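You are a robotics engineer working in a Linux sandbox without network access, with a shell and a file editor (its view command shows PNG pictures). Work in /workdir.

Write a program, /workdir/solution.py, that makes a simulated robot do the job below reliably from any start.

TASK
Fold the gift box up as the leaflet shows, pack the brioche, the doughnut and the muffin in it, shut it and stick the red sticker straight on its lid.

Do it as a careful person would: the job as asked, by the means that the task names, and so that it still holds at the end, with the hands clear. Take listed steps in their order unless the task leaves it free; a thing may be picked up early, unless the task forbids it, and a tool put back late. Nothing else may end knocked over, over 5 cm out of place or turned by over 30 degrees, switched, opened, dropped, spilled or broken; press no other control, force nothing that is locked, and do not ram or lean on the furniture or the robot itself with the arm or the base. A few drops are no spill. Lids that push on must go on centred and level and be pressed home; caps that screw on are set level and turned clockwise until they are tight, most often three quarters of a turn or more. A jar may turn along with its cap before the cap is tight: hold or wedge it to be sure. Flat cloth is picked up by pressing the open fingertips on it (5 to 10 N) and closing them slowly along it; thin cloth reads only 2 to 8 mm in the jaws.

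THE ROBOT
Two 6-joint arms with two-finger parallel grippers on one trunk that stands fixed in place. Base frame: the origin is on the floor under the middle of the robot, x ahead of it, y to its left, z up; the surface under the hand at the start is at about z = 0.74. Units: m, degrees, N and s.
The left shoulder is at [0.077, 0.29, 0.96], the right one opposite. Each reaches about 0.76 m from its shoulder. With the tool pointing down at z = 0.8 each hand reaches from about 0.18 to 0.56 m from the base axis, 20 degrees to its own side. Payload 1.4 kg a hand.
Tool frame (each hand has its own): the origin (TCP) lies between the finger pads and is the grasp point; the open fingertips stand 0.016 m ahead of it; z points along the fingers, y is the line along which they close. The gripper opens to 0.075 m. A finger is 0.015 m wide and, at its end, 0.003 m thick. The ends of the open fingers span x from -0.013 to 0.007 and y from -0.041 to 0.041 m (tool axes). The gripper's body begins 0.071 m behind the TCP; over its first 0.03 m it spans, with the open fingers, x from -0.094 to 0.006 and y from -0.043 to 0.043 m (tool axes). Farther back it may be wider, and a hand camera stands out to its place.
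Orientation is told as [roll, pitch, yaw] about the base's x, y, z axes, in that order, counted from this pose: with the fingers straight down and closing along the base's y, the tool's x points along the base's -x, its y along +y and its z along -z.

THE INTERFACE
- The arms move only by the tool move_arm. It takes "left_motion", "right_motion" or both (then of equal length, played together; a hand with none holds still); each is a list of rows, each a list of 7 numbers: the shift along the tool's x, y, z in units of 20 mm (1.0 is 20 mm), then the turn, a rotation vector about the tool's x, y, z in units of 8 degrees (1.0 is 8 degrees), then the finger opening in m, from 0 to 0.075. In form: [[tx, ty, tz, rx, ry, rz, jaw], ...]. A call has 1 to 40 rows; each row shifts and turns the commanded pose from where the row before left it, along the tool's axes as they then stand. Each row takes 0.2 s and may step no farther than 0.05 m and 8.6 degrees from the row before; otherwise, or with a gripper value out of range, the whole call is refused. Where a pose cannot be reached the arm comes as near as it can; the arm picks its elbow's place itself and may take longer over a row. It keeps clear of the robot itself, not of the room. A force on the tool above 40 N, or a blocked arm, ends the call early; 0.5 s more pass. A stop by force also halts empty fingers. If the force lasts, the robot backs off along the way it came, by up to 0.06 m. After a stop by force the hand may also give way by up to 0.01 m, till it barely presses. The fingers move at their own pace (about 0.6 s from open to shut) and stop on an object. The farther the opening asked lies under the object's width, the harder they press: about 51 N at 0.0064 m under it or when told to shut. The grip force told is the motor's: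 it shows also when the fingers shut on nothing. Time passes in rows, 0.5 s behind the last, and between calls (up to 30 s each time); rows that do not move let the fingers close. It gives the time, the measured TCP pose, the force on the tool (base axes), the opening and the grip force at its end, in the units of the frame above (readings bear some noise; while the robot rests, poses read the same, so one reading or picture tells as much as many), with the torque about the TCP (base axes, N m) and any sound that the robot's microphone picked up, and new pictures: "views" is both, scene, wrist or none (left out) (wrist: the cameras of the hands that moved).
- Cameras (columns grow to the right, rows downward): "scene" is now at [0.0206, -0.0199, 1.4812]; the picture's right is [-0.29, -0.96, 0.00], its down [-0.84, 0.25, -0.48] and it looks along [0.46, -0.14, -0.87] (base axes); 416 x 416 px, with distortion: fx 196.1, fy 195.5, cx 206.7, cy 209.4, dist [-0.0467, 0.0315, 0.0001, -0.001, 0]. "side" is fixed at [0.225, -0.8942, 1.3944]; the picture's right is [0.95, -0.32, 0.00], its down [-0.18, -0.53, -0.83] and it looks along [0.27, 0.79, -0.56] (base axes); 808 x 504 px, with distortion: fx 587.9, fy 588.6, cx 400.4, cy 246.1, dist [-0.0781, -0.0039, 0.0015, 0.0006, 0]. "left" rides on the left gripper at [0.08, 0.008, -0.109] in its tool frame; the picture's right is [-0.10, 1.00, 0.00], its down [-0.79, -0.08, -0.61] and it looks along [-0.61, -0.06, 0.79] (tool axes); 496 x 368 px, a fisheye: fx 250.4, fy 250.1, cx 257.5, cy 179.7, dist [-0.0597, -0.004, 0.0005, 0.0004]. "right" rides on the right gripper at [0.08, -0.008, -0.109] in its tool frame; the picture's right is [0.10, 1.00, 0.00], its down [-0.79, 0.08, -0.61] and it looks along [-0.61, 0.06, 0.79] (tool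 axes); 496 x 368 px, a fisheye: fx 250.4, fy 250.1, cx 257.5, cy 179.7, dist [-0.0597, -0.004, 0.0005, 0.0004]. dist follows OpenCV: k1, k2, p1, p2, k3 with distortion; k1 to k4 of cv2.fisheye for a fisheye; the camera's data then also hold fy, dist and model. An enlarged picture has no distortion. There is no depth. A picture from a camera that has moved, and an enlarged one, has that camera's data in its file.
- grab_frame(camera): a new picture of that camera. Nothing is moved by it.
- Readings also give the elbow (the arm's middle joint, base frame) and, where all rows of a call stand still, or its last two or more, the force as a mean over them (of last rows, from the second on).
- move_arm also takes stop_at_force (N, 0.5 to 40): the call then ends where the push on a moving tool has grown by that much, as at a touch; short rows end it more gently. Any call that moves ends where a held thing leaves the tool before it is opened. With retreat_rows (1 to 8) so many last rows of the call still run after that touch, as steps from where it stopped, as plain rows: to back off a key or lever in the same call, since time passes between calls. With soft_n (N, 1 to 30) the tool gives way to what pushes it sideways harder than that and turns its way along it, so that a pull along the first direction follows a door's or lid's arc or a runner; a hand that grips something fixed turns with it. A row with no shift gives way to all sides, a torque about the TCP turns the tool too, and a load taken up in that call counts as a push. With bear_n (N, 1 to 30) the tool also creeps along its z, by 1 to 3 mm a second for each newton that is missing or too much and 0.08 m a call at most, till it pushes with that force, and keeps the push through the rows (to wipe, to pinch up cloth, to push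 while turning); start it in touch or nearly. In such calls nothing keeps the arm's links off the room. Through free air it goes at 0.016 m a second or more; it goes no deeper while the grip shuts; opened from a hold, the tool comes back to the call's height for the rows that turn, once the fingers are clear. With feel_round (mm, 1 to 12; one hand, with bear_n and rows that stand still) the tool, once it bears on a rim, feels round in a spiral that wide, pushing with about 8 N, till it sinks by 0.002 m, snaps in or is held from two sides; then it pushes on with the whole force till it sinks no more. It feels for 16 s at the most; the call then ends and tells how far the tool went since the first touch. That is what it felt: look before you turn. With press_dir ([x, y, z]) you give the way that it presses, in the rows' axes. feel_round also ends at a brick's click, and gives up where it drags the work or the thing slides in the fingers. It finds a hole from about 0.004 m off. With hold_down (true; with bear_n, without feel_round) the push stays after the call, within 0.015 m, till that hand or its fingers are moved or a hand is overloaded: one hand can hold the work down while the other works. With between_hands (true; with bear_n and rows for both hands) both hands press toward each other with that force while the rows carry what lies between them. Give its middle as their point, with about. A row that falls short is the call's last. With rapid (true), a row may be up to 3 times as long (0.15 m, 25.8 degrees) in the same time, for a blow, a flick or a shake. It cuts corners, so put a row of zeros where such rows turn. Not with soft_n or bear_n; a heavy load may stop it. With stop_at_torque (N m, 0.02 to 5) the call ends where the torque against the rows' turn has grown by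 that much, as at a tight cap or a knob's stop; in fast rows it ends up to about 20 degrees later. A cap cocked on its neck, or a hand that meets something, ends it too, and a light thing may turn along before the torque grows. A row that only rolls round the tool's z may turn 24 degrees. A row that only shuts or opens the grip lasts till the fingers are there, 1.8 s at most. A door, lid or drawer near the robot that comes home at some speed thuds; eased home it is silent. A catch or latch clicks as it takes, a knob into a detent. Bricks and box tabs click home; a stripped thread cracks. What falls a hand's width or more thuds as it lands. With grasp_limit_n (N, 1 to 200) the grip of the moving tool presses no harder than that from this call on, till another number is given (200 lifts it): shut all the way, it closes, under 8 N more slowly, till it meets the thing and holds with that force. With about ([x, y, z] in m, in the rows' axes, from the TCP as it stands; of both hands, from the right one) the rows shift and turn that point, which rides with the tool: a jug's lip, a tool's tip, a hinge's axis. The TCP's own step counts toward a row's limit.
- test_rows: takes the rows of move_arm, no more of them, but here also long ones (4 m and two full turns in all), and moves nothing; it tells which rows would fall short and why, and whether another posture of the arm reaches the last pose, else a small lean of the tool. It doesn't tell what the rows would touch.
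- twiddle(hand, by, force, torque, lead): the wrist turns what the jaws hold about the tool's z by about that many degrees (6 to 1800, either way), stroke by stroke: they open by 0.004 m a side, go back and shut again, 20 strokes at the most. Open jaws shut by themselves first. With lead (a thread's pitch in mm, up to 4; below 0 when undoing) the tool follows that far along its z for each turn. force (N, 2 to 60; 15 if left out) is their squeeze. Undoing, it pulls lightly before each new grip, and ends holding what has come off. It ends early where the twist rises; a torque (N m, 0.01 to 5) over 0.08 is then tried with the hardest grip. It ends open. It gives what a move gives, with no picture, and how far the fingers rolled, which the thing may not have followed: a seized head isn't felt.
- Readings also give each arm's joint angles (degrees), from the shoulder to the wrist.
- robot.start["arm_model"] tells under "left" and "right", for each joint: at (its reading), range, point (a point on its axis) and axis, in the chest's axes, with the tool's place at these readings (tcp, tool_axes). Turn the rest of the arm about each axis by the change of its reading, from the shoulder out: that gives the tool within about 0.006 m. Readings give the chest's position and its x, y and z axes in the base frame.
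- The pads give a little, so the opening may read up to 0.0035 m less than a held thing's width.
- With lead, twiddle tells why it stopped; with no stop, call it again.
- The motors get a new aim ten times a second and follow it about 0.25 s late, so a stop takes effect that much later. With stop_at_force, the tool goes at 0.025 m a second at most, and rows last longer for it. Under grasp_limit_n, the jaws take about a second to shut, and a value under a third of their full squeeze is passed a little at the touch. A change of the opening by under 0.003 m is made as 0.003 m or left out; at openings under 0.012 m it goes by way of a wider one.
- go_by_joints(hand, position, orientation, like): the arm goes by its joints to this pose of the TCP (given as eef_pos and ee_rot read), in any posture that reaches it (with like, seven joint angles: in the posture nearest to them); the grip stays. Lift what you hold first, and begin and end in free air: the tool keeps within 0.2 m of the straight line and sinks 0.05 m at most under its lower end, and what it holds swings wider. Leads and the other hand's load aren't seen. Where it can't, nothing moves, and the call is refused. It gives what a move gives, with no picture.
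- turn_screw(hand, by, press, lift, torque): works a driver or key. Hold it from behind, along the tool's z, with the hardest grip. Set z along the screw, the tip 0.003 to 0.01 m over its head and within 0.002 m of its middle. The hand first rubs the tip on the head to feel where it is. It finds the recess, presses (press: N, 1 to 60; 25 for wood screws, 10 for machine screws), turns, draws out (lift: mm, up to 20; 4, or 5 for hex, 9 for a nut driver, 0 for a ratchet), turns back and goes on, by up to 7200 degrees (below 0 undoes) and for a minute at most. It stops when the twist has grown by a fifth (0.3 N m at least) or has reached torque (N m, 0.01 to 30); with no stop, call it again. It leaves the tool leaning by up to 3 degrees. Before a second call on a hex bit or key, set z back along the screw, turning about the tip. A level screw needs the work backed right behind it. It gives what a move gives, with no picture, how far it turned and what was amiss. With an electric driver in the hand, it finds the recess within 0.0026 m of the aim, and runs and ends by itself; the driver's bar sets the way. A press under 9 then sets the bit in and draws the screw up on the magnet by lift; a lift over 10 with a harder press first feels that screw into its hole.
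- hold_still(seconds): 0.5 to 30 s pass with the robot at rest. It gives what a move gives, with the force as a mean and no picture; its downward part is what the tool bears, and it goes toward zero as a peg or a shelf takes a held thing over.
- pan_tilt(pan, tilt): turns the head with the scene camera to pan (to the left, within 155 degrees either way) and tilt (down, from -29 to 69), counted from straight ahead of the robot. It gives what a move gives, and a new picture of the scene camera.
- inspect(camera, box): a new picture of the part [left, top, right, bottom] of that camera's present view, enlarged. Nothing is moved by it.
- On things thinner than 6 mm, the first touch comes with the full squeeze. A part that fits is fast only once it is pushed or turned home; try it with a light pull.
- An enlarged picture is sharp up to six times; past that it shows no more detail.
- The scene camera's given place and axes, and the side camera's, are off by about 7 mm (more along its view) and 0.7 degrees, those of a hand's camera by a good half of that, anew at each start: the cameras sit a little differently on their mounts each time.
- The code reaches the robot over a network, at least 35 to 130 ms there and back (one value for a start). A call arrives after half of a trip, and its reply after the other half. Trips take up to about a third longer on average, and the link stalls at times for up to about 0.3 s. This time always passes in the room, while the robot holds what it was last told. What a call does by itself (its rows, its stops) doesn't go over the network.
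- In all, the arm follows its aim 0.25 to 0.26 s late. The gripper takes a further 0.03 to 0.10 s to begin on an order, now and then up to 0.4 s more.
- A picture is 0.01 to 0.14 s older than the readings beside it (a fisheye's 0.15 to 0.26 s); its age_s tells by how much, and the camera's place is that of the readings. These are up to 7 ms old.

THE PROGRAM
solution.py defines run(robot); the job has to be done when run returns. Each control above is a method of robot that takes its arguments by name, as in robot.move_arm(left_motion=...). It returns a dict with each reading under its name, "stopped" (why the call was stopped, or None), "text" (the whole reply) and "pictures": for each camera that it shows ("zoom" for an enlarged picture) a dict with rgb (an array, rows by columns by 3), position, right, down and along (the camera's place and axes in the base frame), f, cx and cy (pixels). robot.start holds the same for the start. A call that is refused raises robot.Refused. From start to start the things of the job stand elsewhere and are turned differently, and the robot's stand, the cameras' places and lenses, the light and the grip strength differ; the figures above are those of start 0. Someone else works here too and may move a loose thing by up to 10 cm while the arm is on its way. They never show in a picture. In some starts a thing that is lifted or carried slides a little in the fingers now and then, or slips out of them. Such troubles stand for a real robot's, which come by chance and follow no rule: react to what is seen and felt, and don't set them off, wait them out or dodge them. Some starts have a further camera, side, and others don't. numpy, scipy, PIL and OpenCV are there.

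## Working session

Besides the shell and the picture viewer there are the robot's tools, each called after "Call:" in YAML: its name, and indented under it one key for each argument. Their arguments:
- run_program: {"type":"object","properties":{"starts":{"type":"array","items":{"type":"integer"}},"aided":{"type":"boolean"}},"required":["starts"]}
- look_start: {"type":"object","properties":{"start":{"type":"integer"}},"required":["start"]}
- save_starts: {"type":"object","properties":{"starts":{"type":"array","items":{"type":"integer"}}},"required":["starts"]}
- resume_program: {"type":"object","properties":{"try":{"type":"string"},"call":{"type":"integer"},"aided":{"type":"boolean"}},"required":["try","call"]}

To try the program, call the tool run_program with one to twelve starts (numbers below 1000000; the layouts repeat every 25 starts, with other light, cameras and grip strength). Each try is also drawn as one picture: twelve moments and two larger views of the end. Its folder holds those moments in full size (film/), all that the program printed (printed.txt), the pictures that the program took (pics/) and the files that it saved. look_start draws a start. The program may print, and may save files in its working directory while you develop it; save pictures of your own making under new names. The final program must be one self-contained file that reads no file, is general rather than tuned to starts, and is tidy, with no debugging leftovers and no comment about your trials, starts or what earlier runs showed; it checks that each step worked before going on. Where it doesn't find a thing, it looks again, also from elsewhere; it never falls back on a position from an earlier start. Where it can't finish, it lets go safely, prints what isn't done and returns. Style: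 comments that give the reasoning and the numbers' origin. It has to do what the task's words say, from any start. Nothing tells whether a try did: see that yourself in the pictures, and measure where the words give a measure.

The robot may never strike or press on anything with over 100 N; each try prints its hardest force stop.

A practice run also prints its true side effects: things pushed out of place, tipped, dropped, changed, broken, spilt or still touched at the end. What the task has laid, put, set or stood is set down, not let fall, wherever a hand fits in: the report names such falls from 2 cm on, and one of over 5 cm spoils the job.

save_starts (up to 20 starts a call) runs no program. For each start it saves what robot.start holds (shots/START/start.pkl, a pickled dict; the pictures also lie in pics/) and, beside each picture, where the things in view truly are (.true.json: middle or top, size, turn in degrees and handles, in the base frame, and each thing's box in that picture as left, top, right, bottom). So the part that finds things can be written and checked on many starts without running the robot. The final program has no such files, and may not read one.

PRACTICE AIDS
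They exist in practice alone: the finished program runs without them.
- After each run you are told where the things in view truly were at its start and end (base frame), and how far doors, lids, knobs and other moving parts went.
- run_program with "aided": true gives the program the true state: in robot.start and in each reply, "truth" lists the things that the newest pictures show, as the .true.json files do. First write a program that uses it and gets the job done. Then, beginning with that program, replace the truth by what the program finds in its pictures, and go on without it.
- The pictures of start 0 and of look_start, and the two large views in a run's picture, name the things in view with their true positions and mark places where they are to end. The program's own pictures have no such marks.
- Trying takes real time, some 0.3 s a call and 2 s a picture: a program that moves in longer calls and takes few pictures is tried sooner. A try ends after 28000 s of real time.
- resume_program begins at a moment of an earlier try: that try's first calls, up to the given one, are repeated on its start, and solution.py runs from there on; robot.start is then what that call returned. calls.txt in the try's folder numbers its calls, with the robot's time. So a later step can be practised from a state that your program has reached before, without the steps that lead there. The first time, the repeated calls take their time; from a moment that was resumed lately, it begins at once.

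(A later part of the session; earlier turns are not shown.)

```bash
cd /workdir && cat src/g_lid.py src/h_sticker.py src/i_job.py dev/aid.py dev/full.py dev/mk.sh dev/lg.sh dev/s.sh
```

```text
# ---------------------------------------------------------------- packing and shutting

def tuck_aim(box, side, angle, jaw=0, press=0):
    """The tuck flap 25 mm deep in the jaws."""
    tip = box.on("tuck", 235, 30 * side, tuck=angle)
    R = leaning(side, 20, 90 - box.angles["back"] - box.angles["lid"] - angle, 1)
    return aim(box, tip, R, jaw, 0, -press * W, at=box.on("lid", 209.3, 30 * side))


def wing_aim(box, side, angle, off=3):
    """The front finger on the outside of a wing, and the rear finger behind the lid."""
    name = "wing" + SIDE_NAME[side]
    tip = box.on(name, 160, 143 * side, -off, **{name: angle})
    jaw = box.on("lid", 160, 0)[0] - tip[0] + np.interp(angle, (90, 140), (12, 4))
    return aim(box, tip, leaning(side, 52), np.clip(jaw, 20, 70), side)


def backstop_aim(box, side, off=0, force=0):
    """The flat side of the shut fingers behind the back wall; the hand lies out past the lid."""
    R = rot(W, -side * 3) @ rot(U, -side * 62) @ tool(W, V)
    return aim(box, (58.5 + off, 42 * side, 36), R, 0, 0, -force * U)


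def tucking_aim(box, side, lid, tuck, off=1):
    """The front fingertip on the outside of the tuck flap and the rear one on the lid. The forces
    are those of the two creases."""
    tip = box.on("tuck", 240, -35 * side, -off, lid=lid, tuck=tuck)
    push = np.interp(tuck, (45, 110), (0, 2.5)) * rot(V, -lid - tuck) @ -U + lid / 28 * rot(V, -lid) @ -U
    R = leaning(side, 15, -np.clip(lid - 32, 0, 36), 1)
    return aim(box, tip, R, np.interp(tuck, (60, 100), (50, 36)), -side, push)


def lid_aim(box, side, lid, press=0):
    """The rear finger on the lid, and the front finger clear of the box."""
    return aim(box, box.on("lid", 180, -35 * side, -1, lid=lid), leaning(side, 15, -5, 1), 60, side, -press * W)


def shutting_aims(shape, side):
    stop = backstop_aim(shape, -side, 14)
    alone = [tuck_aim(shape, side, 0, 50).backed(0.045), tuck_aim(shape, side, 84)]
    paired = [tucking_aim(shape, side, 0, 45, 10).backed(0.035), tucking_aim(shape, side, 52, 103),
              tucking_aim(shape, side, 70, 106), lid_aim(shape, side, 72), lid_aim(shape, side, 90)]
    return [(side, goal) for goal in alone] + [(side, goal, stop) for goal in paired] + [(-side, stop), (-side, stop.backed(0.03))]


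class Lid(Sides):
    def pack(self, name):
        """Puts a pastry in the farthest free place: the box is 220 mm long inside, a pastry takes 66."""
        hand, box = self.hands[1], self.box
        v = max(range(-66, 67, 3), key=lambda v: min([62] + [abs(v - taken) for taken in self.packed.values()]))
        self.take(name)
        # The pastry passes 12 mm over the wall.
        hand.travel(pastry_aim(box.world((-25, 170, 0)), heading(box.R), 66 + hand.laden[2]))
        hand.move(pastry_aim(box.world((-15, v, 0)), heading(box.R), 68 + hand.laden[2]))
        self.look(hand)
        self.set_down(box.world((-5, v, 0)), heading(box.R), 1.5)
        self.note("packed", hand, name)

    def pack_pastries(self):
        self.survey()
        self.find_pastries()
        shape = self.shape()
        aims = [(1, pastry_aim(shape.world((-5, v, 0)), 0, height, 58)) for v in (-66, 66) for height in (0, 70)]
        aims += [(side, goal) for side in self.hands for goal in (wing_aim(shape, side, 0, 20), hold_aim(shape, side))]
        if self.pastries and not same_place(self.make_room(shape, aims), self.box):
            self.move_box(self.holder(), shape, aims)
        for hand in self.hands.values():
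            self.let_go(hand)
        for _ in range(5):
            if self.pastries:
                self.pack(min(self.pastries, key=lambda name: self.pastries[name][0]))
                self.find_pastries()
                self.survey()
        if len(self.packed) < len(PASTRIES):
            raise Trouble("not in the box: " + ", ".join(PASTRIES.keys() - self.packed.keys()))

    def holder(self):
        """The hand that holds the box, else the one that reaches it best."""
        holding = [hand for hand in self.hands.values() if hand.holding]
        return holding[0] if holding else self.handiest(lambda side: [hold_aim(self.box, side, 40).backed(0.045), hold_aim(self.box, side)])

    def bend_wing(self, hand):
        box, side = self.box, hand.side
        name = "wing" + SIDE_NAME[side]
        at = lambda *args: wing_aim(box, side, *args)
        self.approach(hand, at(box.angles[name], 20), 0.035)
        start = box.angles[name]
        hand.move(at(start, 20))
        hand.settle()
        hand.move(*[at(angle) for angle in (*np.arange(start, 90, 12), 100, 113, 126, 140)], step=0.012)
        # Only a wing that is squeezed flat on the lid springs back no farther than square.
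        squeezed = hand.grip(0, 15)
        self.wait(0.5)
        self.note("squeezed", hand)
        hand.move(*[at(angle) for angle in (140, 120, 100, 80)], at(80).backed(0.045), step=0.015)
        self.park(hand)
        # Lid and wing together read 4 to 6 mm.
        box.angles[name] = 95
        self.survey(**{name: (80, 110) if 3 < squeezed < 9 else (0, 85)})

    def bend_wings(self):
        self.survey(wing_left=(0, 110), wing_right=(0, 110))
        for side in (1, -1) * 2:
            if self.box.angles["wing" + SIDE_NAME[side]] < 86:
                shape = self.shape()
                goals = [wing_aim(shape, side, angle, 20).backed(0.035) for angle in (0, 80)] + [wing_aim(shape, side, 140)]
                aims = [(side, goal, hold_aim(shape, -side)) for goal in goals]
                self.move_box(self.hands[-side], shape, aims + [(side, hold_aim(shape, side))])
                self.survey(lid=(-6, 15))
                self.bend_wing(self.hands[side])
        if min(self.box.angles["wing_left"], self.box.angles["wing_right"]) < 80:
            raise Trouble("the lid's wings do not stay bent")

    def bend_tuck(self, hand):
        """Bends the tuck flap only half way: its spring against the front wall is all that keeps the lid shut."""
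        box, side = self.box, hand.side
        self.approach(hand, tuck_aim(box, side, box.angles["tuck"], 50), 0.045)
        start = box.angles["tuck"]
        hand.move(tuck_aim(box, side, start, 50))
        hand.settle()
        self.pinch(hand)
        hand.move(*[tuck_aim(box, side, angle, press=6) for angle in np.linspace(start, 84, 11)])
        hand.settle()
        self.wait(3)
        self.note("bent", hand)
        hand.lag = np.zeros(6)
        hand.move(*[tuck_aim(box, side, angle, press=press) for angle, press in ((68, 5), (56, 3), (45, 0))])
        hand.grip(30)
        hand.move(hand.goal.backed(0.04))
        box.angles["tuck"] = 45
        self.park(hand)
        self.survey(tuck=(0, 80))

    def tuck_in(self, hand):
        """Brings the lid down with the tuck flap held in, while the other hand keeps the box from sliding away."""
        box, side, other = self.box, hand.side, self.hands[-hand.side]
        at = lambda *args, **more: tucking_aim(box, side, *args, **more)
        stop = lambda *args: backstop_aim(box, -side, *args)
        self.approach(other, stop(14))
        other.move(stop(10), stop(3), step=0.015)
        other.settle()
        lid, tuck = box.angles["lid"], box.angles["tuck"]
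        self.approach(hand, at(lid, tuck, off=10), 0.035, lid=(lid - 9, lid + 9), tuck=(30, 80))
        lid, tuck = box.angles["lid"], box.angles["tuck"]
        hand.move(at(lid, tuck, off=8))
        hand.settle()
        hand.move(*[at(angle, tuck + 12) for angle in np.linspace(lid, 48, 6)], step=0.015)
        other.move(stop(0))
        hand.settle()
        self.note("48", hand)
        # The flap's edge reaches the front wall's top at 56 degrees; by then it must be over 100 to pass inside.
        for lid, tuck in ((50, 76), (51, 92), (52, 103), (53, 108), (57, 108), (61, 108), (65, 108), (70, 106)):
            self.move({hand: [at(lid, tuck)], other: [stop(0, (tuck - 60) / 30)]}, step=0.008)
            self.note(f"{lid} {tuck}", hand)
            hand.catch_up(most=3)
            other.catch_up()
            if lid == 53:
                box.angles.update(lid=lid, tuck=tuck)
                self.look(hand, lid=(47, 59), tuck=(96, 114))
        other.lag = np.zeros(6)
        self.move({hand: [lid_aim(box, side, 72, 2)], other: [stop(2)]}, step=0.008)
        self.press_lid(hand)
        other.move(stop(15), stop(15).backed(0.05))
        self.park(other)

    def press_lid(self, hand):
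        """The longer the lid is held down, the less its crease pulls it open again."""
        box, side = self.box, hand.side
        hand.move(lid_aim(box, side, 80, 3), lid_aim(box, side, 90, 6), step=0.008)
        self.wait(6)
        self.note("90", hand)
        hand.move(lid_aim(box, side, 90).moved(0.06 * W), step=0.012)
        box.angles.update(lid=90, tuck=88)
        self.park(hand)

    def shut(self):
        # Seen edge-on, a tuck flap that has been bent might be taken for a flat one.
        self.survey(lid=(0, 93), tuck=(35 * (self.box.angles["tuck"] > 32), 100))
        if self.box.angles["lid"] > 86:
            return
        shape = self.shape(lid=0)
        side = self.best_side(shape, lambda side: shutting_aims(shape, side))
        # Under a lid that leans farther, no hand gets at the front wall.
        if self.box.angles["lid"] < 10:
            self.move_box(self.holder(), shape, shutting_aims(shape, side))
            self.let_go(self.holder())
        for _ in range(2):
            if self.box.angles["tuck"] < 32:
                self.survey(lid=(-6, 15))
                self.bend_tuck(self.hands[side])
        if self.box.angles["lid"] < 72:
            self.tuck_in(self.hands[side])
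        else:
            # Only a tuck flap that is inside keeps the lid so low.
            self.approach(self.hands[side], lid_aim(self.box, side, self.box.angles["lid"]))
            self.press_lid(self.hands[side])
        self.survey(lid=(30, 93))
        if self.box.angles["lid"] < 86:
            raise Trouble("the lid does not stay shut")


# ---------------------------------------------------------------- the sticker

def tab_aim(frame, hold, u, z, jaw=0):
    """The lower fingertip near the sticker's end. The jaws slope by 45 degrees, since the arm cannot
    come in flatter at every feeder; hold tells the camera's side and how the hand leans sideways."""
    side, lean = hold
    return aim(frame, (u, 0, z), rot(V, -45) @ rot(U, lean) @ tool(W, side * U), jaw, -side)


def lid_top(box):
    return Box(box.R, box.world((0, 0, 57.5)))


def dab_aim(box, u, v, z=0, force=0):
    """The left hand's shut fingers on the shut lid."""
    return aim(lid_top(box), (u, v, z), leaning(1, 35, 0, 1), 0, 0, -force * W)


def sticking_aims(box, hold):
    tab = lambda u, z: tab_aim(lid_top(box), hold, u, z)
    aims = [(-1, tab(0, 60)), (-1, tab(-17, 5), dab_aim(box, 20, 0)), (-1, tab(-50, 5)), (1, dab_aim(box, 80, 50, 35), tab(0, 50))]
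    return aims + [(1, dab_aim(box, u, -20)) for u in (25, -25)]


class Labeller(Lid):
    def best_hold(self):
        """The hold with which the right hand reaches both the feeder and, at some place, the lid best."""
        room, costs = Room(self.fixed), {}
        for hold in product((1, -1), range(-45, 46, 15)):
            at = lambda *args: tab_aim(self.sticker, hold, *args)
            margin = self.hands[-1].ease_of([at(-34, -12, 36).backed(0.04), at(-18, 5), at(-40, 80)], room).min()
            costs[hold] = max(18 - margin, 0)**2 / 20 + abs(hold[1]) / 10
        holds = sorted(costs, key=costs.get)[:6]
        return min(holds, key=lambda hold: costs[hold] + self.station(self.shape(), sticking_aims(ORIGIN, hold))[1])

    def spot_sticker(self, hand, frame, shift, degrees):
        """The sticker's frame as the hand's camera sees it."""
        seen, share = fit_sticker(self.hand_view(hand), frame, self.balls(), shift, degrees)
        self.note(f"sticker {frame.local(seen.p)} {np.degrees(rotvec(frame.R.T @ seen.R))} {share:.2f}")
        if share < 0.5:
            raise Trouble(f"the {hand.name} camera does not find the sticker")
        return seen

    def take_sticker(self, hold):
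        """Takes the sticker by the 24 mm that stand out over the feeder's edge, and peels it off."""
        hand, frame = self.hands[-1], self.sticker
        at = lambda *args: tab_aim(frame, hold, *args)
        hand.travel(at(-34, -12, 36).backed(0.04))
        frame = self.spot_sticker(hand, frame, 0.012, 3)
        hand.move(at(-36, -12, 36).backed(0.01))
        hand.settle()
        frame = self.spot_sticker(hand, frame, 0.004, 1.5)
        hand.move(at(-36, -12, 36), at(-26, -12, 36), step=0.01)
        hand.settle()
        hand.move(at(-21, -3, 18), at(-18.5, 5, 4), step=0.004)
        hand.grip(0)
        hand.laden = hold
        hand.move(at(-24, 20), step=0.004)
        hand.move(at(-25, 50), at(-40, 80), step=0.008)
        self.note("off", hand, "red sticker")

    def place_sticker(self):
        hand, other, box = self.hands[-1], self.hands[1], self.box
        hold, lid, dab = hand.laden, lid_top(box), lambda *args: dab_aim(box, *args)
        self.approach(hand, tab_aim(lid, hold, 0, 60), 0)
        hand.move(tab_aim(lid, hold, 0, 50))
        hand.settle()
        self.approach(other, dab(80, 50, 35), 0)
        # The sticker hangs straight on from the pads, with 18 of its 70 mm between them.
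        R = lid.R @ rot(V, 45)
        hanging = Box(R, lid.world((0, 0, 50)) + 0.017 * R[:, 0])
        seen = self.spot_sticker(other, hanging, (0.008, 0.008, 0.003), (2, 8, 6))
        self.note("over", hand, "red sticker")
        along, aside, _ = hanging.local(seen.p)
        frame, free = Box(lid.R @ rot(W, -heading(R.T @ seen.R)), lid.world((0, -aside, 0))), 52 + along
        # With its far edge on the lid, the sticker rolls down in an arc that keeps its length.
        arc = [tab_aim(frame, hold, 35 - free * reach, free * height)
               for reach, height in ((0.7, 0.85), (0.7, 0.7), (0.81, 0.55), (0.9, 0.37), (0.95, 0.19), (0.98, 0.1))]
        hand.move(arc[0])
        hand.settle()
        hand.move(*arc[1:], step=0.004)
        # The glue holds on to the lower finger too, so the other hand presses the far end down meanwhile.
        other.move(dab(25, 20, 20), dab(20, 0, 10), dab(20, 0), dab(20, 0, 0, 4), step=0.012)
        hand.laden = None
        hand.move(tab_aim(frame, hold, 35 - free, 4, 12), step=0.003)
        hand.move(tab_aim(frame, hold, -50, 5, 12), tab_aim(frame, hold, -55, 30, 12), step=0.006)
        self.note("out", hand, "red sticker")
        self.park(hand)

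    def press_sticker(self):
        """The box would slide under a wipe, so the sticker is pressed on spot by spot."""
        hand, dab = self.hands[1], lambda *args: dab_aim(self.box, *args)
        if not hand.goal.wrench.any():
            self.approach(hand, dab(0, 0, 10))
        for u, v in ((0, 0), (-14, 0), (-28, 0), (-25, 20), (-25, -20), (10, -20), (10, 20), (29, 0)):
            hand.move(hand.goal.backed(0), hand.goal.moved(0.008 * W), dab(u, v, 8), dab(u, v), dab(u, v, 0, 4), step=0.012)
        hand.move(hand.goal.moved(0.04 * W))
        self.note("dabbed", hand, "red sticker")
        self.park(hand)

    def stuck(self):
        """Whether the head camera sees the sticker on the lid."""
        lid = lid_top(self.box)
        seen, share = fit_sticker(self.head_view(lid.p, 0.1), lid, self.balls(), (0.01, 0.01, 0.001), (1, 1, 6))
        self.note(f"stuck {lid.local(seen.p)} {heading(lid.R.T @ seen.R):.1f} {share:.2f}")
        return share > 0.5

    def label(self):
        hand = self.hands[-1]
        if hand.laden:
            # If the sticker is still on its feeder, the jaws missed it.
            with suppress(Trouble):
                self.find_sticker()
                hand.laden = None
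        self.survey()
        if not hand.laden and not self.stuck():
            self.find_sticker()
            hold = self.best_hold()
            self.note(f"hold {hold}")
            self.slide_to(sticking_aims(ORIGIN, hold))
            self.park(self.hands[1])
            self.take_sticker(hold)
            self.survey()
        if hand.laden:
            self.place_sticker()
        self.press_sticker()
        self.shut()
        if not self.stuck():
            raise Trouble("the sticker is not on the lid")


# ---------------------------------------------------------------- the job

class Job(Labeller):
    def work(self):
        """Does the steps in their order. Each looks for itself at what is still to do, so it can be tried again."""
        steps = [("find the things", self.get_bearings), ("raise the front wall", self.raise_front),
                 ("raise the back wall", self.raise_back), ("build the side walls", self.build_sides),
                 ("pack the pastries", self.pack_pastries), ("bend the lid's wings", self.bend_wings),
                 ("shut the lid", self.shut), ("stick the sticker on", self.label)]
        for done, (what, step) in enumerate(steps):
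            for attempt in range(6):
                self.note_step(done, what, attempt)
                try:
                    step()
                    break
                except Trouble as why:
                    print(f"Trying to {what}: {why}.")
                    self.note_trouble()
                    self.release()
            else:
                print("Not done: " + "; ".join(what for what, _ in steps[done:]) + ".")
                return
        print("Done.")


def run(robot):
    Job(robot).work()


# ================================================================ development aids
import builtins, pickle, traceback, time
np.set_printoptions(precision=1, suppress=True, linewidth=200)
_LOG = open('log.txt', 'w')
def print(*a, **k):
    builtins.print(*a, **k, file=_LOG); _LOG.flush()
TRUE = {'front': 'front wall', 'back': 'back wall', 'lid': 'lid', 'tuck': 'tuck flap'}
for _s in ('left', 'right'):
    for _k, _n in dict(front_ear='front ear', back_ear='back ear', inner='inner wall', outer='outer wall', top='wall top', wing='lid wing').items():
        TRUE[f'{_k}_{_s}'] = f'{_s} {_n}'
def short(k): return k.replace('_left','L').replace('_right','R').replace('front_ear','fe').replace('back_ear','be')
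def brief(angles, least=2.5):
    return ' '.join(f"{short(k)}={v:.0f}" for k, v in angles.items() if abs(v) > least)
def ints(a): return '[' + ' '.join('%d' % x for x in np.round(a)) + ']'
class Stop(Exception): pass
class Aided(Job):
    first, last, tries, offset = 0, 9, 4, np.zeros(3)
    def __init__(self, robot):
        self.true, self.things, self.count, self.t0 = {}, {}, 0, time.time()
        super().__init__(robot); self.absorb(robot.start)
        if 'side' in robot.start.get('pictures', {}): self.side_camera = robot.start['pictures']['side']
    def absorb(self, reply):
        for t in reply.get('truth', []): self.things[t['name']] = t
        self.true = {k: self.things['gift box ' + n]['now'] for k, n in TRUE.items() if 'gift box ' + n in self.things}
    def call(self, name, **k):
        r = super().call(name, **k); self.absorb(r); self.count += 1
        if r.get('stopped') or 'out of reach' in r['text'] or any(w in r['text'].lower() for w in ('sound', 'click', 'heard', 'thud', 'leant')):
            print(f'#{self.count}   !!', [l[:170] for l in r['text'].split('\n') if not l.startswith(('left_', 'right_', 'chest', 'head', 'clock', 'left joints', 'right joints', 'stops so far', 'truth'))][:3])
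        return r
    def true_box(self):
        t = self.things['gift box']
        R, b = rot(W, t['yaw'] + 90), t['tilt'] if t['tilt'] > 8 else 0
        return Box(R, vec(*t['centre'][:2], TABLE) - R[:, 0] * .052 * (1 - cos(b)), {**self.true, 'base': -b, 'back': self.true.get('back', 0) - b})
    def note(self, tag, h=None, thing=None):
        t = self.things.get('gift box'); s = ''
        if h: s = f'err{ints(self.box.R.T @ (h.pose()[0] - h.goal.p) * 1000)} w={h.width() * 1000:.1f} F{ints(self.box.R.T @ h.force())}'
        if t and h: s += f" box{ints(self.box.local(vec(*t['centre']) + self.offset))} {wrap(t['yaw'] + 90 - heading(self.box.R)):.0f} t{t['tilt']:.0f}"
        if thing == 'pastry' and t: thing = min(PASTRIES, key=lambda n: np.linalg.norm(vec(*self.things[n]['centre']) - h.pose()[0]))
        if thing in self.things:
            o = self.things[thing]; s += f" | {thing[:6]} inhand{ints((vec(*o['centre']) + self.offset - h.pose()[0]) * 1000)} onbox{ints(self.true_box().local(vec(*o['centre'])))} t{o.get('tilt')}"
            if 'yaw' in o: s += f" yaw{wrap(o['yaw'] - t['yaw']):.0f}"
        print(f"#{self.count} {self.state['clock']:.0f}s", tag, s, brief(self.true) if h and not thing else '')
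        if h: self.check()
    def keep(self, kind, view, **k):
        data = {n: v for n, v in view.data.items() if n != 'rgb'}; data['png'] = cv2.imencode('.png', view.rgb)[1].tobytes()
        with open('recs.pkl', 'ab') as f: pickle.dump(dict(kind=kind, count=self.count, data=data, p=view.p, R=view.R, balls=self.balls(), box=(self.box.R, self.box.p, dict(self.box.angles)), true=dict(self.true), tbox=self.things.get('gift box'), **k), f)
    def truly(self, k): return self.true_box().angles[k] if 'gift box' in self.things else 0
    def wrong(self, box, ranges): return ' '.join(f'{short(k)}={box.angles[k]:.0f}({self.truly(k):.0f})' for k in ranges)
    def note_look(self, hand, view, box, twist, after, share, ranges):
        self.keep(hand.name, view, tcp=hand.pose()[0], ranges=ranges)
        if share < .55 or np.abs(twist[:3]).max() > .009 or any(abs(box.angles[k] - self.truly(k)) > 5 for k in ranges):
            print(f'#{self.count}   look {hand.name} share {share:.2f} d', ints(-twist[:3] * 1000), ints(-np.degrees(twist[3:])), 'sd', np.sqrt(np.diag(after)[:3]) * 1000, self.wrong(box, ranges))
    def note_survey(self, view, box, after, share, ranges):
        self.keep('scene', view, ranges=ranges); s = ''; bad = True
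        if 'gift box' in self.things:
            T = self.true_box(); place = view.p + (box.p - view.p) * (TABLE - view.p[2]) / (box.p[2] - view.p[2]); d = place - T.p
            s = f'off{ints(d[:2] * 1000)} {wrap(heading(box.R) - heading(T.R)):.1f}'
            bad = np.abs(d - self.offset).max() > .004 or any(abs(box.angles[k] - self.truly(k)) > 5 for k in ranges)
            if share > .65 and np.abs(d).max() < .03: self.offset = d
        if bad or share < .7: print(f'#{self.count}   survey share {share:.2f} sd', np.sqrt(np.diag(after))[[0, 1, 5]] * 1000, 'moved', ints((box.p - self.box.p) * 1000), s, self.wrong(box, ranges))
    def note_pastry(self, view, name, place, score):
        self.keep(name, view, place=place); d = (place - self.offset - self.things[name]['centre'])[:2] * 1000 if name in self.things else np.zeros(2)
        if score < .7 or np.abs(d).max() > 14: print(f'#{self.count}   {name} score {score:.2f} off{ints(d)}')
    def note_map(self, sights):
        for view, balls in sights: self.keep('map', view, fixed=self.fixed, mballs=balls, edge=self.edge, sticker=(self.sticker.R, self.sticker.p))
        b = self.things.get('brioche'); s = self.things.get('red sticker')
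        if b and s: print(f"   edge {self.edge:.3f}({b['centre'][0] - .095:.2f}) left {self.left_edge:.3f}({b['centre'][1] + .105:.2f}) sticker off{ints((self.sticker.p - s['centre']) * 1000)} {wrap(heading(self.sticker.R) - s['yaw'] - 90):.0f}")
    def note_step(self, done, what, attempt):
        self.done = done; self.check(); print(f'== #{self.count} {self.state["clock"]:.0f}s real {time.time() - self.t0:.0f}s STEP {done} {what} try {attempt}')
        if done > self.last or attempt >= self.tries: raise Stop()
    def note_trouble(self):
        print('   at', ' < '.join(f'{f.name}:{f.lineno}' for f in traceback.extract_tb(__import__('sys').exc_info()[2])[:0:-1]), brief(self.true)); self.check()
        if self.box is not None and self.wide is not None: self.keep('trouble', self.head_view(self.box.world((30, 0, 30)), .28)); self.side()
    def side(self, half=0.25):
        if hasattr(self, 'side_camera'):
            v = View(self.side_camera); P = self.box.world((20, 0, 50)); c, r = v.project(P); d = half * v.focal[0] / np.linalg.norm(P - v.p)
            self.call('inspect', camera='side', box=[int(max(0, c - d)), int(max(0, r - .62 * d)), int(min(807, c + d)), int(min(503, r + .62 * d))])
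    def check(self):
        d = {k: v for k, v in self.__dict__.items() if k not in ('robot', 'hands', 't0')}
        d['state'] = {k: v for k, v in self.state.items() if k != 'pictures'}
        def pack(v):
            if isinstance(v, View): return ('@View', dict(v.__dict__, data={**v.data, 'rgb': None}, rgb=[0] * len(v.rgb)))
            return ('@' + type(v).__name__, v.__dict__) if isinstance(v, (Aim, Box)) else v
        d = {k: pack(v) for k, v in d.items()}
        if 'side_camera' in d: d['side_camera'] = {**d['side_camera'], 'rgb': None}
        hands = {s: {k: pack(v) for k, v in h.__dict__.items() if k != 'job'} for s, h in self.hands.items()}
        pickle.dump((d, hands), open(f'ck_{self.count}.pkl', 'wb'))
    def restore(self, run, count):
        def unpack(v):
            if isinstance(v, tuple) and len(v) == 2 and isinstance(v[0], str) and v[0][0] == '@':
                o = object.__new__(globals()[v[0][1:]]); o.__dict__.update(v[1]); return o
            return v
        d, hands = pickle.load(open(f'/workdir/runs/{run}/ck_{count}.pkl', 'rb'))
        self.__dict__.update({k: unpack(v) for k, v in d.items() if k not in ('first', 'last', 'tries')})
        for s, h in hands.items(): self.hands[s].__dict__.update({k: unpack(v) for k, v in h.items()})
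    def go_on(self):
        for name in ('get_bearings', 'raise_front', 'raise_back', 'build_sides', 'pack_pastries', 'bend_wings', 'shut')[:self.done]: setattr(type(self), name, lambda self: None)
        self.work()
def run(robot):
    j = Aided(robot)
    try: experiment(j, j.hands[1], j.hands[-1])
    except Stop: pass
    except Exception: print('CRASH', ' < '.join(f'{f.name}:{f.lineno}' for f in traceback.extract_tb(__import__('sys').exc_info()[2])[:0:-1]), traceback.format_exc().strip().split('\n')[-1])
    print(f'== END #{j.count} {j.state["clock"]:.0f}s real {time.time() - j.t0:.0f}s', brief(j.true))
def experiment(j, L, R):
    j.tries = 3
    j.work()
#!/bin/bash
cd /workdir; cat src/[a-z]_*.py dev/aid.py "$@" > solution.py; python3 -m py_compile solution.py
#!/bin/bash
# lg.sh run start [n]: step starts + n lines before each trouble
f=/workdir/runs/$1_start$2/log.txt; n=${3:-3}
echo "--- $2: $(grep STEP $f | awk '{printf "%s@%s ", $7, $3}') $(grep -c HEAL $f) heals $(grep -E '^Done' $f)"
grep -B$n -A1 -E '^(Trying|CRASH|Not done)' $f | grep -v -E 'STEP|^--' | sed -E 's/ (fe|be|inner|outer|top)[LR]=(8[4-9]|9[0-5])\b//g; s/ (front|back)=(89|90|91)\b//g; s/:[0-9]+//g; s/ < work//; s/Trying to/T/' | cut -c1-${4:-190}
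#!/bin/bash
# s.sh run start from to [width]: compact log lines between call numbers
awk -v a=$3 -v b=$4 '{ if (match($0,/#[0-9]+/)) n=substr($0,RSTART+1,RLENGTH-1)+0; if (n>=a && n<=b) print }' /workdir/runs/$1_start$2/log.txt | sed -E 's/ (fe|be|inner|outer|top)[LR]=(8[4-9]|9[0-5])\b//g; s/ (front|back)=(89|90|91)\b//g; s/^#([0-9]+) [0-9]+s/\1/; s/.*heard: /   /; s/ t0//; s/ +/ /g' | cut -c1-${5:-150}
```

```bash
cd /workdir && dev/s.sh 072 16 470 560 190; ls runs/072_start16/ck_*.pkl | sed 's/.*ck_//; s/.pkl//' | sort -n | tail -50 | tr '\n' ' '; echo; cat dev/x1.py
```

```text
474 bent err[0 1 0] w=1.2 F[-1 0 8] box[0 -2 3] 1 t2 lid=5 tuck=80 topL=96 wingL=95 wingR=96
496 48 err[-1 -1 0] w=49.9 F[0 0 1] box[0 0 1] 0 lid=49 tuck=53 topL=96 wingL=95 wingR=96
497 50 76 err[-3 -1 2] w=44.5 F[-2 0 2] box[2 -1 1] 0 lid=52 tuck=65 topL=96 wingL=95 wingR=96
498 51 92 err[-5 -1 -2] w=39.4 F[-3 1 2] box[2 -1 1] 0 lid=57 tuck=82 topL=96 wingL=95 wingR=96
499 52 103 err[-2 -1 -1] w=36.7 F[-5 0 4] box[3 -1 1] 0 lid=57 tuck=101 topL=96 wingL=95 wingR=96
500 53 108 err[1 1 1] w=36.7 F[-5 1 3] box[7 2 1] 0 lid=57 tuck=107 topL=96 wingL=95 wingR=96
502 57 108 err[0 2 -3] w=36.7 F[-3 1 2] box[7 2 1] 0 lid=62 tuck=118 topL=96 wingL=95 wingR=96
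503 61 108 err[2 3 2] w=36.7 F[-3 1 3] box[7 2 1] 0 lid=63 tuck=119 topL=96 wingL=95 wingR=96
504 65 108 err[2 -1 2] w=36.3 F[-3 2 2] box[8 -1 1] 2 lid=67 tuck=120 topL=96 wingL=95 wingR=96
505 70 106 err[3 -2 1] w=36.3 F[-3 0 2] box[8 -1 1] 3 lid=70 tuck=118 topL=96 wingL=95 wingR=96
508 90 err[6 -4 0] w=59.7 F[0 -1 4] box[7 -2 1] 3 lid=87 tuck=60 topL=96 wingL=95 wingR=96
Trying to shut the lid: the lid does not stay shut.
 at shut:2123 lid=53 tuck=60 topL=96 wingL=95 wingR=96
== #515 842s real 1848s STEP 6 shut the lid try 1
#516 survey share 0.87 sd [0.5 0.3 2.6] moved [0 0 0] off[-11 8] -0.6 lid=53(53) tuck=52(60)
529 48 err[0 -1 0] w=46.4 F[-1 0 0] box[1 0 1] 1 lid=53 tuck=61 topL=96 wingL=95 wingR=96
530 50 76 err[0 -1 -1] w=43.7 F[0 0 0] box[1 0 1] 1 lid=57 tuck=65 topL=96 wingL=95 wingR=96
531 51 92 err[-3 -2 0] w=37.8 F[-2 -2 0] box[1 0 1] 1 lid=61 tuck=78 topL=96 wingL=95 wingR=96
532 52 103 err[-3 0 0] w=35.1 F[-4 -1 2] box[3 0 2] 1 t1 lid=64 tuck=88 topL=96 wingL=95 wingR=96
533 53 108 err[-3 0 0] w=35.1 F[-5 1 1] box[4 0 3] 1 t2 lid=67 tuck=96 topL=96 wingL=95 wingR=96
#534 look right share 0.74 d [-5 3 0] [0 0 0] sd [2.6 4.5 2.4] lid=58(67) tuck=94(96)
535 57 108 err[-6 -2 -4] w=35.5 F[-4 0 2] box[10 -1 1] 4 lid=71 tuck=93 topL=96 wingL=95 wingR=96
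536 61 108 err[-5 -2 -3] w=35.5 F[-6 -1 3] box[10 -2 1] 4 lid=74 tuck=91 topL=96 wingL=95 wingR=96
537 65 108 err[-4 -4 -3] w=35.1 F[-6 0 4] box[12 -3 1] 5 lid=77 tuck=89 topL=96 wingL=95 wingR=96
538 70 106 err[-3 -4 -1] w=35.5 F[-7 -2 3] box[14 -3 1] 6 lid=80 tuck=87 topL=96 wingL=95 wingR=96
541 90 err[14 -3 -1] w=60.1 F[-1 -1 5] box[13 -3 1] 6 lid=87 tuck=59 topL=96 wingL=95 wingR=96
#546 survey share 0.83 sd [0.5 0.4 2.8] moved [11 -4 0] off[-10 7] -0.0 lid=30(54)
Trying to shut the lid: the lid does not stay shut.
 at shut:2123 lid=54 tuck=59 topL=96 wingL=95 wingR=96
== #548 894s real 1935s STEP 6 shut the lid try 2
#549 survey share 0.83 sd [0.5 0.4 2.9] moved [0 0 0] off[-10 7] -0.0 lid=31(54) tuck=47(59)
#551 look right share 0.52 d [8 -7 -1] [0 1 0] sd [1.4 2.1 2.1] 
386 388 398 407 409 412 419 428 443 444 453 456 461 474 496 497 498 499 500 502 503 504 505 508 513 515 529 530 531 532 533 535 536 537 538 541 546 548 564 565 566 567 568 570 571 572 573 576 581 583 
def experiment(j, L, R):
    j.restore('069_start9', 118)
    j.move({h: [h.goal.backed(0).moved(0.04 * W)] for h in (L, R)}, step=0.015); j.survey()
    hand = j.hands[j.best_side(j.shape(), lifting_aims)]; side = hand.side; j.park(j.hands[-side]); box = j.box
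    def shot(tag):
        c, r = j.tool_view(hand).project(vec(0, 0, .016)); v = j.tool_view(hand, (c - 100, r - 50, c + 100, r + 40))
        p, Rr = hand.pose(); v.move(*hand.mount).move(Rr, p); im = v.rgb.copy()
        for q in v.project(box.world([(-108.2, y, 1.5) for y in range(-100, 100, 4)])): cv2.circle(im, (int(q[0]), int(q[1])), 1, (0, 255, 0), -1)
        for k in (1, -1):
            q = v.project(p + Rr @ vec(0.0055, k * (hand.width() / 2 + 0.0015), 0.016)); cv2.circle(im, (int(q[0]), int(q[1])), 2, (255, 0, 0), -1)
        ims.append(im); print(tag, hand.name, 'inner', hand.tip(side), 'outer', hand.tip(-side), 'F', hand.force(), hand.q())
    ims = []; start = over_aim(box, side)
    j.approach(hand, start); hand.move(start.backed(0.008)); hand.settle(); j.look(hand); shot('above')
    hand.move(over_aim(box, side, 6), step=0.01); shot('6N')
    hand.move(over_aim(box, side, 24), step=0.01); shot('24N')
    hand.grip(66, 9); shot('66')
    print(np.degrees(hand.error[:6]), hand.error[6:9] * 1000, np.degrees(hand.error[9:]))
    cv2.imwrite('shots.png', np.vstack([np.hstack(ims[:2]), np.hstack(ims[2:])])[..., ::-1])
```

```bash
cd /workdir && for r in 069 072; do for d in runs/${r}_start*; do if grep -q ' 70 106 ' $d/log.txt; then echo "== $d"; grep -E ' (48|53 108|57 108|61 108|65 108|70 106|90) err' $d/log.txt | sed -E 's/ (fe|be|inner|outer|top)[LR]=(8[4-9]|9[0-5])\b//g; s/ (front|back)=(89|90|91)\b//g; s/^#([0-9]+) [0-9]+s/\1/; s/ t0//' | head -7 | cut -c1-150; fi; done; done
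```

```text
== runs/069_start0
707 48 err[-2 -1 -1] w=50.1 F[-1 -1 1] box[1 0 1] -0 lid=48 tuck=60 wingL=94 wingR=93
711 53 108 err[1 -1 1] w=35.8 F[-4 0 2] box[2 0 1] -0 lid=53 tuck=105 wingL=94 wingR=93
713 57 108 err[0 0 -4] w=35.8 F[-3 1 2] box[2 0 1] -0 lid=58 tuck=119 wingL=94 wingR=93
714 61 108 err[3 1 1] w=35.8 F[-2 -2 2] box[2 1 1] -0 lid=57 tuck=123 wingL=94 wingR=93
715 65 108 err[4 1 2] w=36.0 F[-1 -1 2] box[2 1 1] -0 lid=60 tuck=124 wingL=94 wingR=93
716 70 106 err[4 2 5] w=36.0 F[-2 -1 3] box[2 1 1] -0 lid=63 tuck=124 wingL=94 wingR=93
719 90 err[0 2 -2] w=60.6 F[0 0 4] box[-1 -1 1] -0 lid=91 tuck=89 wingL=94 wingR=93
== runs/069_start10
611 48 err[0 -2 0] w=50.0 F[-1 -1 0] box[0 0 1] -1 lid=49 tuck=56 wingL=93 wingR=95
615 53 108 err[1 1 -1] w=36.4 F[-4 0 3] box[4 3 1] -2 lid=57 tuck=102 wingL=93 wingR=95
617 57 108 err[0 2 1] w=36.4 F[-3 0 3] box[4 3 1] -2 lid=58 tuck=116 wingL=93 wingR=95
618 61 108 err[0 1 0] w=36.4 F[-4 2 2] box[4 3 1] -2 lid=63 tuck=118 wingL=93 wingR=95
619 65 108 err[0 1 -1] w=36.4 F[-3 1 3] box[4 3 1] -2 lid=66 tuck=119 wingL=93 wingR=95
620 70 106 err[1 0 -1] w=36.4 F[-2 0 2] box[3 4 1] -1 lid=68 tuck=119 wingL=93 wingR=95
623 90 err[6 -3 -5] w=59.8 F[0 1 3] box[3 1 1] -1 lid=91 tuck=89 wingL=93 wingR=95
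== runs/069_start14
536 48 err[-1 1 -1] w=50.1 F[0 -1 1] box[-2 1 1] 1 lid=49 tuck=54 wingL=6 wingR=94
540 53 108 err[0 -2 -1] w=36.0 F[-5 -2 2] box[4 0 1] 2 lid=58 tuck=101 wingR=94
542 57 108 err[1 2 -3] w=36.0 F[-5 1 3] box[4 0 1] 2 lid=62 tuck=119 wingL=-4 wingR=94
543 61 108 err[3 1 0] w=36.0 F[-3 2 2] box[4 0 1] 2 lid=60 tuck=123 wingL=-3 wingR=94
544 65 108 err[5 0 4] w=36.0 F[-2 0 1] box[2 -1 1] 2 lid=56 tuck=124 wingR=94
545 70 106 err[5 0 6] w=36.0 F[-2 0 3] box[2 -1 1] 2 lid=59 tuck=124 wingR=94
548 90 err[4 1 -1] w=59.7 F[0 -1 7] box[2 -1 1] 2 lid=87 tuck=57 wingL=-24 wingR=94
== runs/069_start21
486 48 err[-2 -2 -2] w=50.0 F[-1 0 1] box[0 0 1] -1 lid=46 tuck=63 wingL=93 wingR=95
490 53 108 err[3 0 2] w=35.5 F[-2 -1 3] box[2 1 1] -1 lid=51 tuck=114 wingL=93 wingR=95
492 57 108 err[0 2 -4] w=35.5 F[-1 0 2] box[2 1 1] -1 lid=58 tuck=117 wingL=93 wingR=95
493 61 108 err[2 1 1] w=35.5 F[-3 2 1] box[2 1 1] -1 lid=58 tuck=119 wingL=93 wingR=95
494 65 108 err[3 1 4] w=35.5 F[-1 -1 3] box[2 1 1] -1 lid=58 tuck=119 wingL=93 wingR=95
495 70 106 err[3 1 5] w=35.9 F[-1 -1 2] box[2 1 1] -1 lid=62 tuck=119 wingL=93 wingR=95
498 90 err[2 -1 -4] w=59.9 F[1 0 6] box[-1 -1 1] 0 lid=91 tuck=89 wingL=93 wingR=95
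== runs/069_start4
620 48 err[1 -1 -1] w=50.0 F[0 -1 1] box[2 0 1] -1 lid=49 tuck=48 wingL=93 wingR=98
624 53 108 err[2 -2 0] w=36.4 F[-4 1 3] box[5 0 1] 0 lid=57 tuck=106 wingL=93 wingR=98
626 57 108 err[-4 -4 -5] w=36.6 F[-5 -1 3] box[7 1 1] 0 lid=64 tuck=114 wingL=93 wingR=98
627 61 108 err[-3 -4 -6] w=36.6 F[-6 0 1] box[9 0 1] 1 lid=69 tuck=114 wingL=93 wingR=98
628 65 108 err[-1 -4 -5] w=36.6 F[-6 -1 2] box[9 0 1] 1 lid=72 tuck=114 wingL=93 wingR=98
629 70 106 err[0 -5 -4] w=36.6 F[-5 -1 1] box[10 -1 1] 1 lid=78 tuck=114 wingL=93 wingR=98
632 90 err[12 1 0] w=60.8 F[-1 0 5] box[6 4 1] 1 lid=86 tuck=59 wingL=93 wingR=98
== runs/072_start16
496 48 err[-1 -1 0] w=49.9 F[0 0 1] box[0 0 1] 0 lid=49 tuck=53 topL=96 wingL=95 wingR=96
500 53 108 err[1 1 1] w=36.7 F[-5 1 3] box[7 2 1] 0 lid=57 tuck=107 topL=96 wingL=95 wingR=96
502 57 108 err[0 2 -3] w=36.7 F[-3 1 2] box[7 2 1] 0 lid=62 tuck=118 topL=96 wingL=95 wingR=96
503 61 108 err[2 3 2] w=36.7 F[-3 1 3] box[7 2 1] 0 lid=63 tuck=119 topL=96 wingL=95 wingR=96
504 65 108 err[2 -1 2] w=36.3 F[-3 2 2] box[8 -1 1] 2 lid=67 tuck=120 topL=96 wingL=95 wingR=96
505 70 106 err[3 -2 1] w=36.3 F[-3 0 2] box[8 -1 1] 3 lid=70 tuck=118 topL=96 wingL=95 wingR=96
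508 90 err[6 -4 0] w=59.7 F[0 -1 4] box[7 -2 1] 3 lid=87 tuck=60 topL=96 wingL=95 wingR=96
== runs/072_start2
675 48 err[-4 -1 -2] w=50.1 F[-1 2 0] box[-2 0 1] -1 lid=50 tuck=51 wingL=95 wingR=95
679 53 108 err[2 -1 1] w=36.3 F[-4 -1 3] box[1 -1 1] -0 lid=57 tuck=115 wingL=95 wingR=95
681 57 108 err[1 -1 -4] w=36.3 F[-4 -2 3] box[2 -1 1] -1 lid=63 tuck=125 wingL=95 wingR=95
682 61 108 err[5 0 0] w=36.3 F[-3 -1 2] box[3 0 1] -1 lid=61 tuck=128 wingL=95 wingR=95
683 65 108 err[6 0 3] w=36.1 F[-2 -1 1] box[3 0 1] -1 lid=58 tuck=125 wingL=95 wingR=95
684 70 106 err[5 0 3] w=36.3 F[-2 0 3] box[3 0 1] -1 lid=62 tuck=125 wingL=95 wingR=95
687 90 err[-3 2 -3] w=60.1 F[1 -1 6] box[-5 2 1] -1 lid=91 tuck=89 wingL=95 wingR=95
== runs/072_start9
733 48 err[0 2 0] w=49.9 F[0 2 1] box[0 0 1] 1 front=88 lid=46 tuck=57 topL=50 wingL=91 wingR=95
737 53 108 err[2 -1 0] w=35.7 F[-2 2 3] box[3 0 1] 1 front=88 lid=50 tuck=114 topL=50 wingL=91 wingR=95
739 57 108 err[-1 -2 -1] w=36.0 F[-3 0 5] box[4 -1 1] 1 front=88 lid=55 tuck=114 topL=50 wingL=91 wingR=95
740 61 108 err[0 -2 1] w=36.0 F[-4 0 4] box[4 -1 1] 1 front=88 lid=57 tuck=114 topL=50 wingL=91 wingR=95
741 65 108 err[0 -2 3] w=36.0 F[-4 0 5] box[4 -1 1] 1 front=88 lid=60 tuck=114 topL=50 wingL=91 wingR=95
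742 70 106 err[1 -2 4] w=36.0 F[-6 1 5] box[4 -1 1] 1 front=88 lid=64 tuck=114 topL=50 wingL=91 wingR=95
745 90 err[12 1 0] w=61.4 F[0 -1 7] box[4 0 1] 1 lid=87 tuck=51 topL=50 wingL=91 wingR=95
```

```bash
cd /workdir && dev/s.sh 072 24 15 75 170; echo ======; dev/s.sh 072 23 15 70 170; echo =====; dev/s.sh 072 9 15 70 170
```

```text
15 mount left [-2. 2. 3.5] [ 0.1 0. -0.2] 
#16 look left share 0.78 d [-15 12 -1] [2 1 1] sd [1. 0.7 1.5] 
20 mount right [1.4 1. 4.3] [ 0. 0. -0.1] 
#21 look right share 0.88 d [-16 -3 -3] [-2 2 1] sd [0.8 0.6 1.4] 
== #21 23s real 28s STEP 1 raise the front wall try 0
#22 survey share 0.86 sd [0.5 0.3 1.7] moved [0 0 0] off[-17 7] 0.9 front=2(0)
22 station [450. -20.] -75 cost 9.8 free 6.1 
32 taken muffin -15 0 err[0 0 -2] w=32.7 F[-1 -1 0] box[0 0 1] -1 | muffin inhand[-3 -1 -1] onbox[137 219 18] tNone 
40 put err[2 -1 0] w=32.7 F[3 0 0] box[0 0 1] -1 | muffin inhand[-4 -1 -2] onbox[172 296 19] tNone 
#53 doughnut score 0.71 off[16 -4]
58 taken doughnut 0 6 err[1 0 0] w=32.3 F[1 -1 -1] box[0 0 1] 0 | doughn inhand[-20 1 -8] onbox[50 210 19] tNone 
63 put err[2 0 0] w=32.3 F[0 0 1] box[2 0 1] 0 | doughn inhand[-47 -69 -8] onbox[49 214 19] tNone 
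75 taken brioche 0 6 err[0 0 -2] w=33.3 F[1 -1 0] box[1 1 1] -0 | brioch inhand[1 -2 -7] onbox[-40 204 18] tNone 
======
15 mount left [1. 0.4 1.8] [ 0. 0. -0.] 
#16 look left share 0.89 d [-14 -1 1] [2 0 0] sd [0.9 1. 1. ] 
20 mount right [2.1 2.4 4.6] [-0.1 0. 0.2] 
#21 look right share 0.86 d [-13 -13 -5] [-1 0 1] sd [0.9 0.8 1.3] 
== #21 21s real 26s STEP 1 raise the front wall try 0
#22 survey share 0.83 sd [0.4 0.2 1.4] moved [0 0 0] off[-15 -3] 0.2 front=-1(0)
22 station [401.5 77. ] 145 cost 8.6 free 0.0 
29 taken muffin 0 6 err[-1 1 -1] w=32.5 F[0 0 1] box[0 0 1] -0 | muffin inhand[-2 -1 -8] onbox[72 -204 18] tNone 
34 put err[-1 0 0] w=32.5 F[2 1 1] box[0 0 1] -0 | muffin inhand[-3 -2 -9] onbox[-45 -378 18] tNone 
#45 doughnut score 0.87 off[5 -14]
47 taken doughnut -60 6 err[1 0 -1] w=32.2 F[-1 0 1] box[0 0 1] -0 | doughn inhand[-5 13 -6] onbox[151 -154 20] tNone 
53 put err[-1 -1 2] w=35.0 F[0 0 1] box[1 2 1] -0 | brioch inhand[35 -74 -10] onbox[225 -103 19] tNone 
65 taken brioche -60 6 err[0 1 0] w=33.8 F[0 0 1] box[0 0 1] -0 | brioch inhand[-2 5 -8] onbox[225 -103 19] tNone 
=====
15 mount left [ 3.2 -3.1 4.9] [-0.3 0. 0.5] 
20 mount right [ 3.7 -2.6 -1.7] [-0. 0. 0.1] 
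#21 look right share 0.54 d [-5 -25 -6] [-2 2 -5] sd [0.9 0.8 1.8] 
== #21 22s real 27s STEP 1 raise the front wall try 0
#22 survey share 0.93 sd [0.4 0.2 0.9] moved [0 0 0] off[0 -7] -0.6 front=-1(0)
22 station [390. 40.] 22 cost 9.0 free 5.9 
#27 muffin score 0.73 off[16 3]
30 taken muffin 0 6 err[0 -1 -3] w=33.5 F[1 0 0] box[1 -1 1] 1 | muffin inhand[-16 -4 -4] onbox[-88 153 20] tNone 
38 put err[-1 3 2] w=33.5 F[1 1 0] box[-45 113 1] -21 | muffin inhand[-18 -5 -8] onbox[-89 156 21] tNone 
#44 survey share 0.12 sd [1.1 0.7 3.4] moved [58 47 1] off[2 -66] 17.0 
#45 survey share 0.11 sd [1.1 0.7 3.4] moved [58 47 1] off[2 -67] 17.0 
53 taken doughnut -15 6 err[1 -1 -2] w=33.2 F[-1 0 0] box[0 0 1] 1 | doughn inhand[-5 -1 -7] onbox[-124 -51 18] tNone 
57 put err[-1 1 0] w=33.2 F[0 0 0] box[0 0 1] 1 | doughn inhand[-6 0 -9] onbox[-121 68 18] tNone 
69 taken brioche -45 6 err[-1 -1 -1] w=32.9 F[0 0 0] box[0 0 1] 1 | brioch inhand[2 -6 -8] onbox[-121 -146 18] tNone 
```

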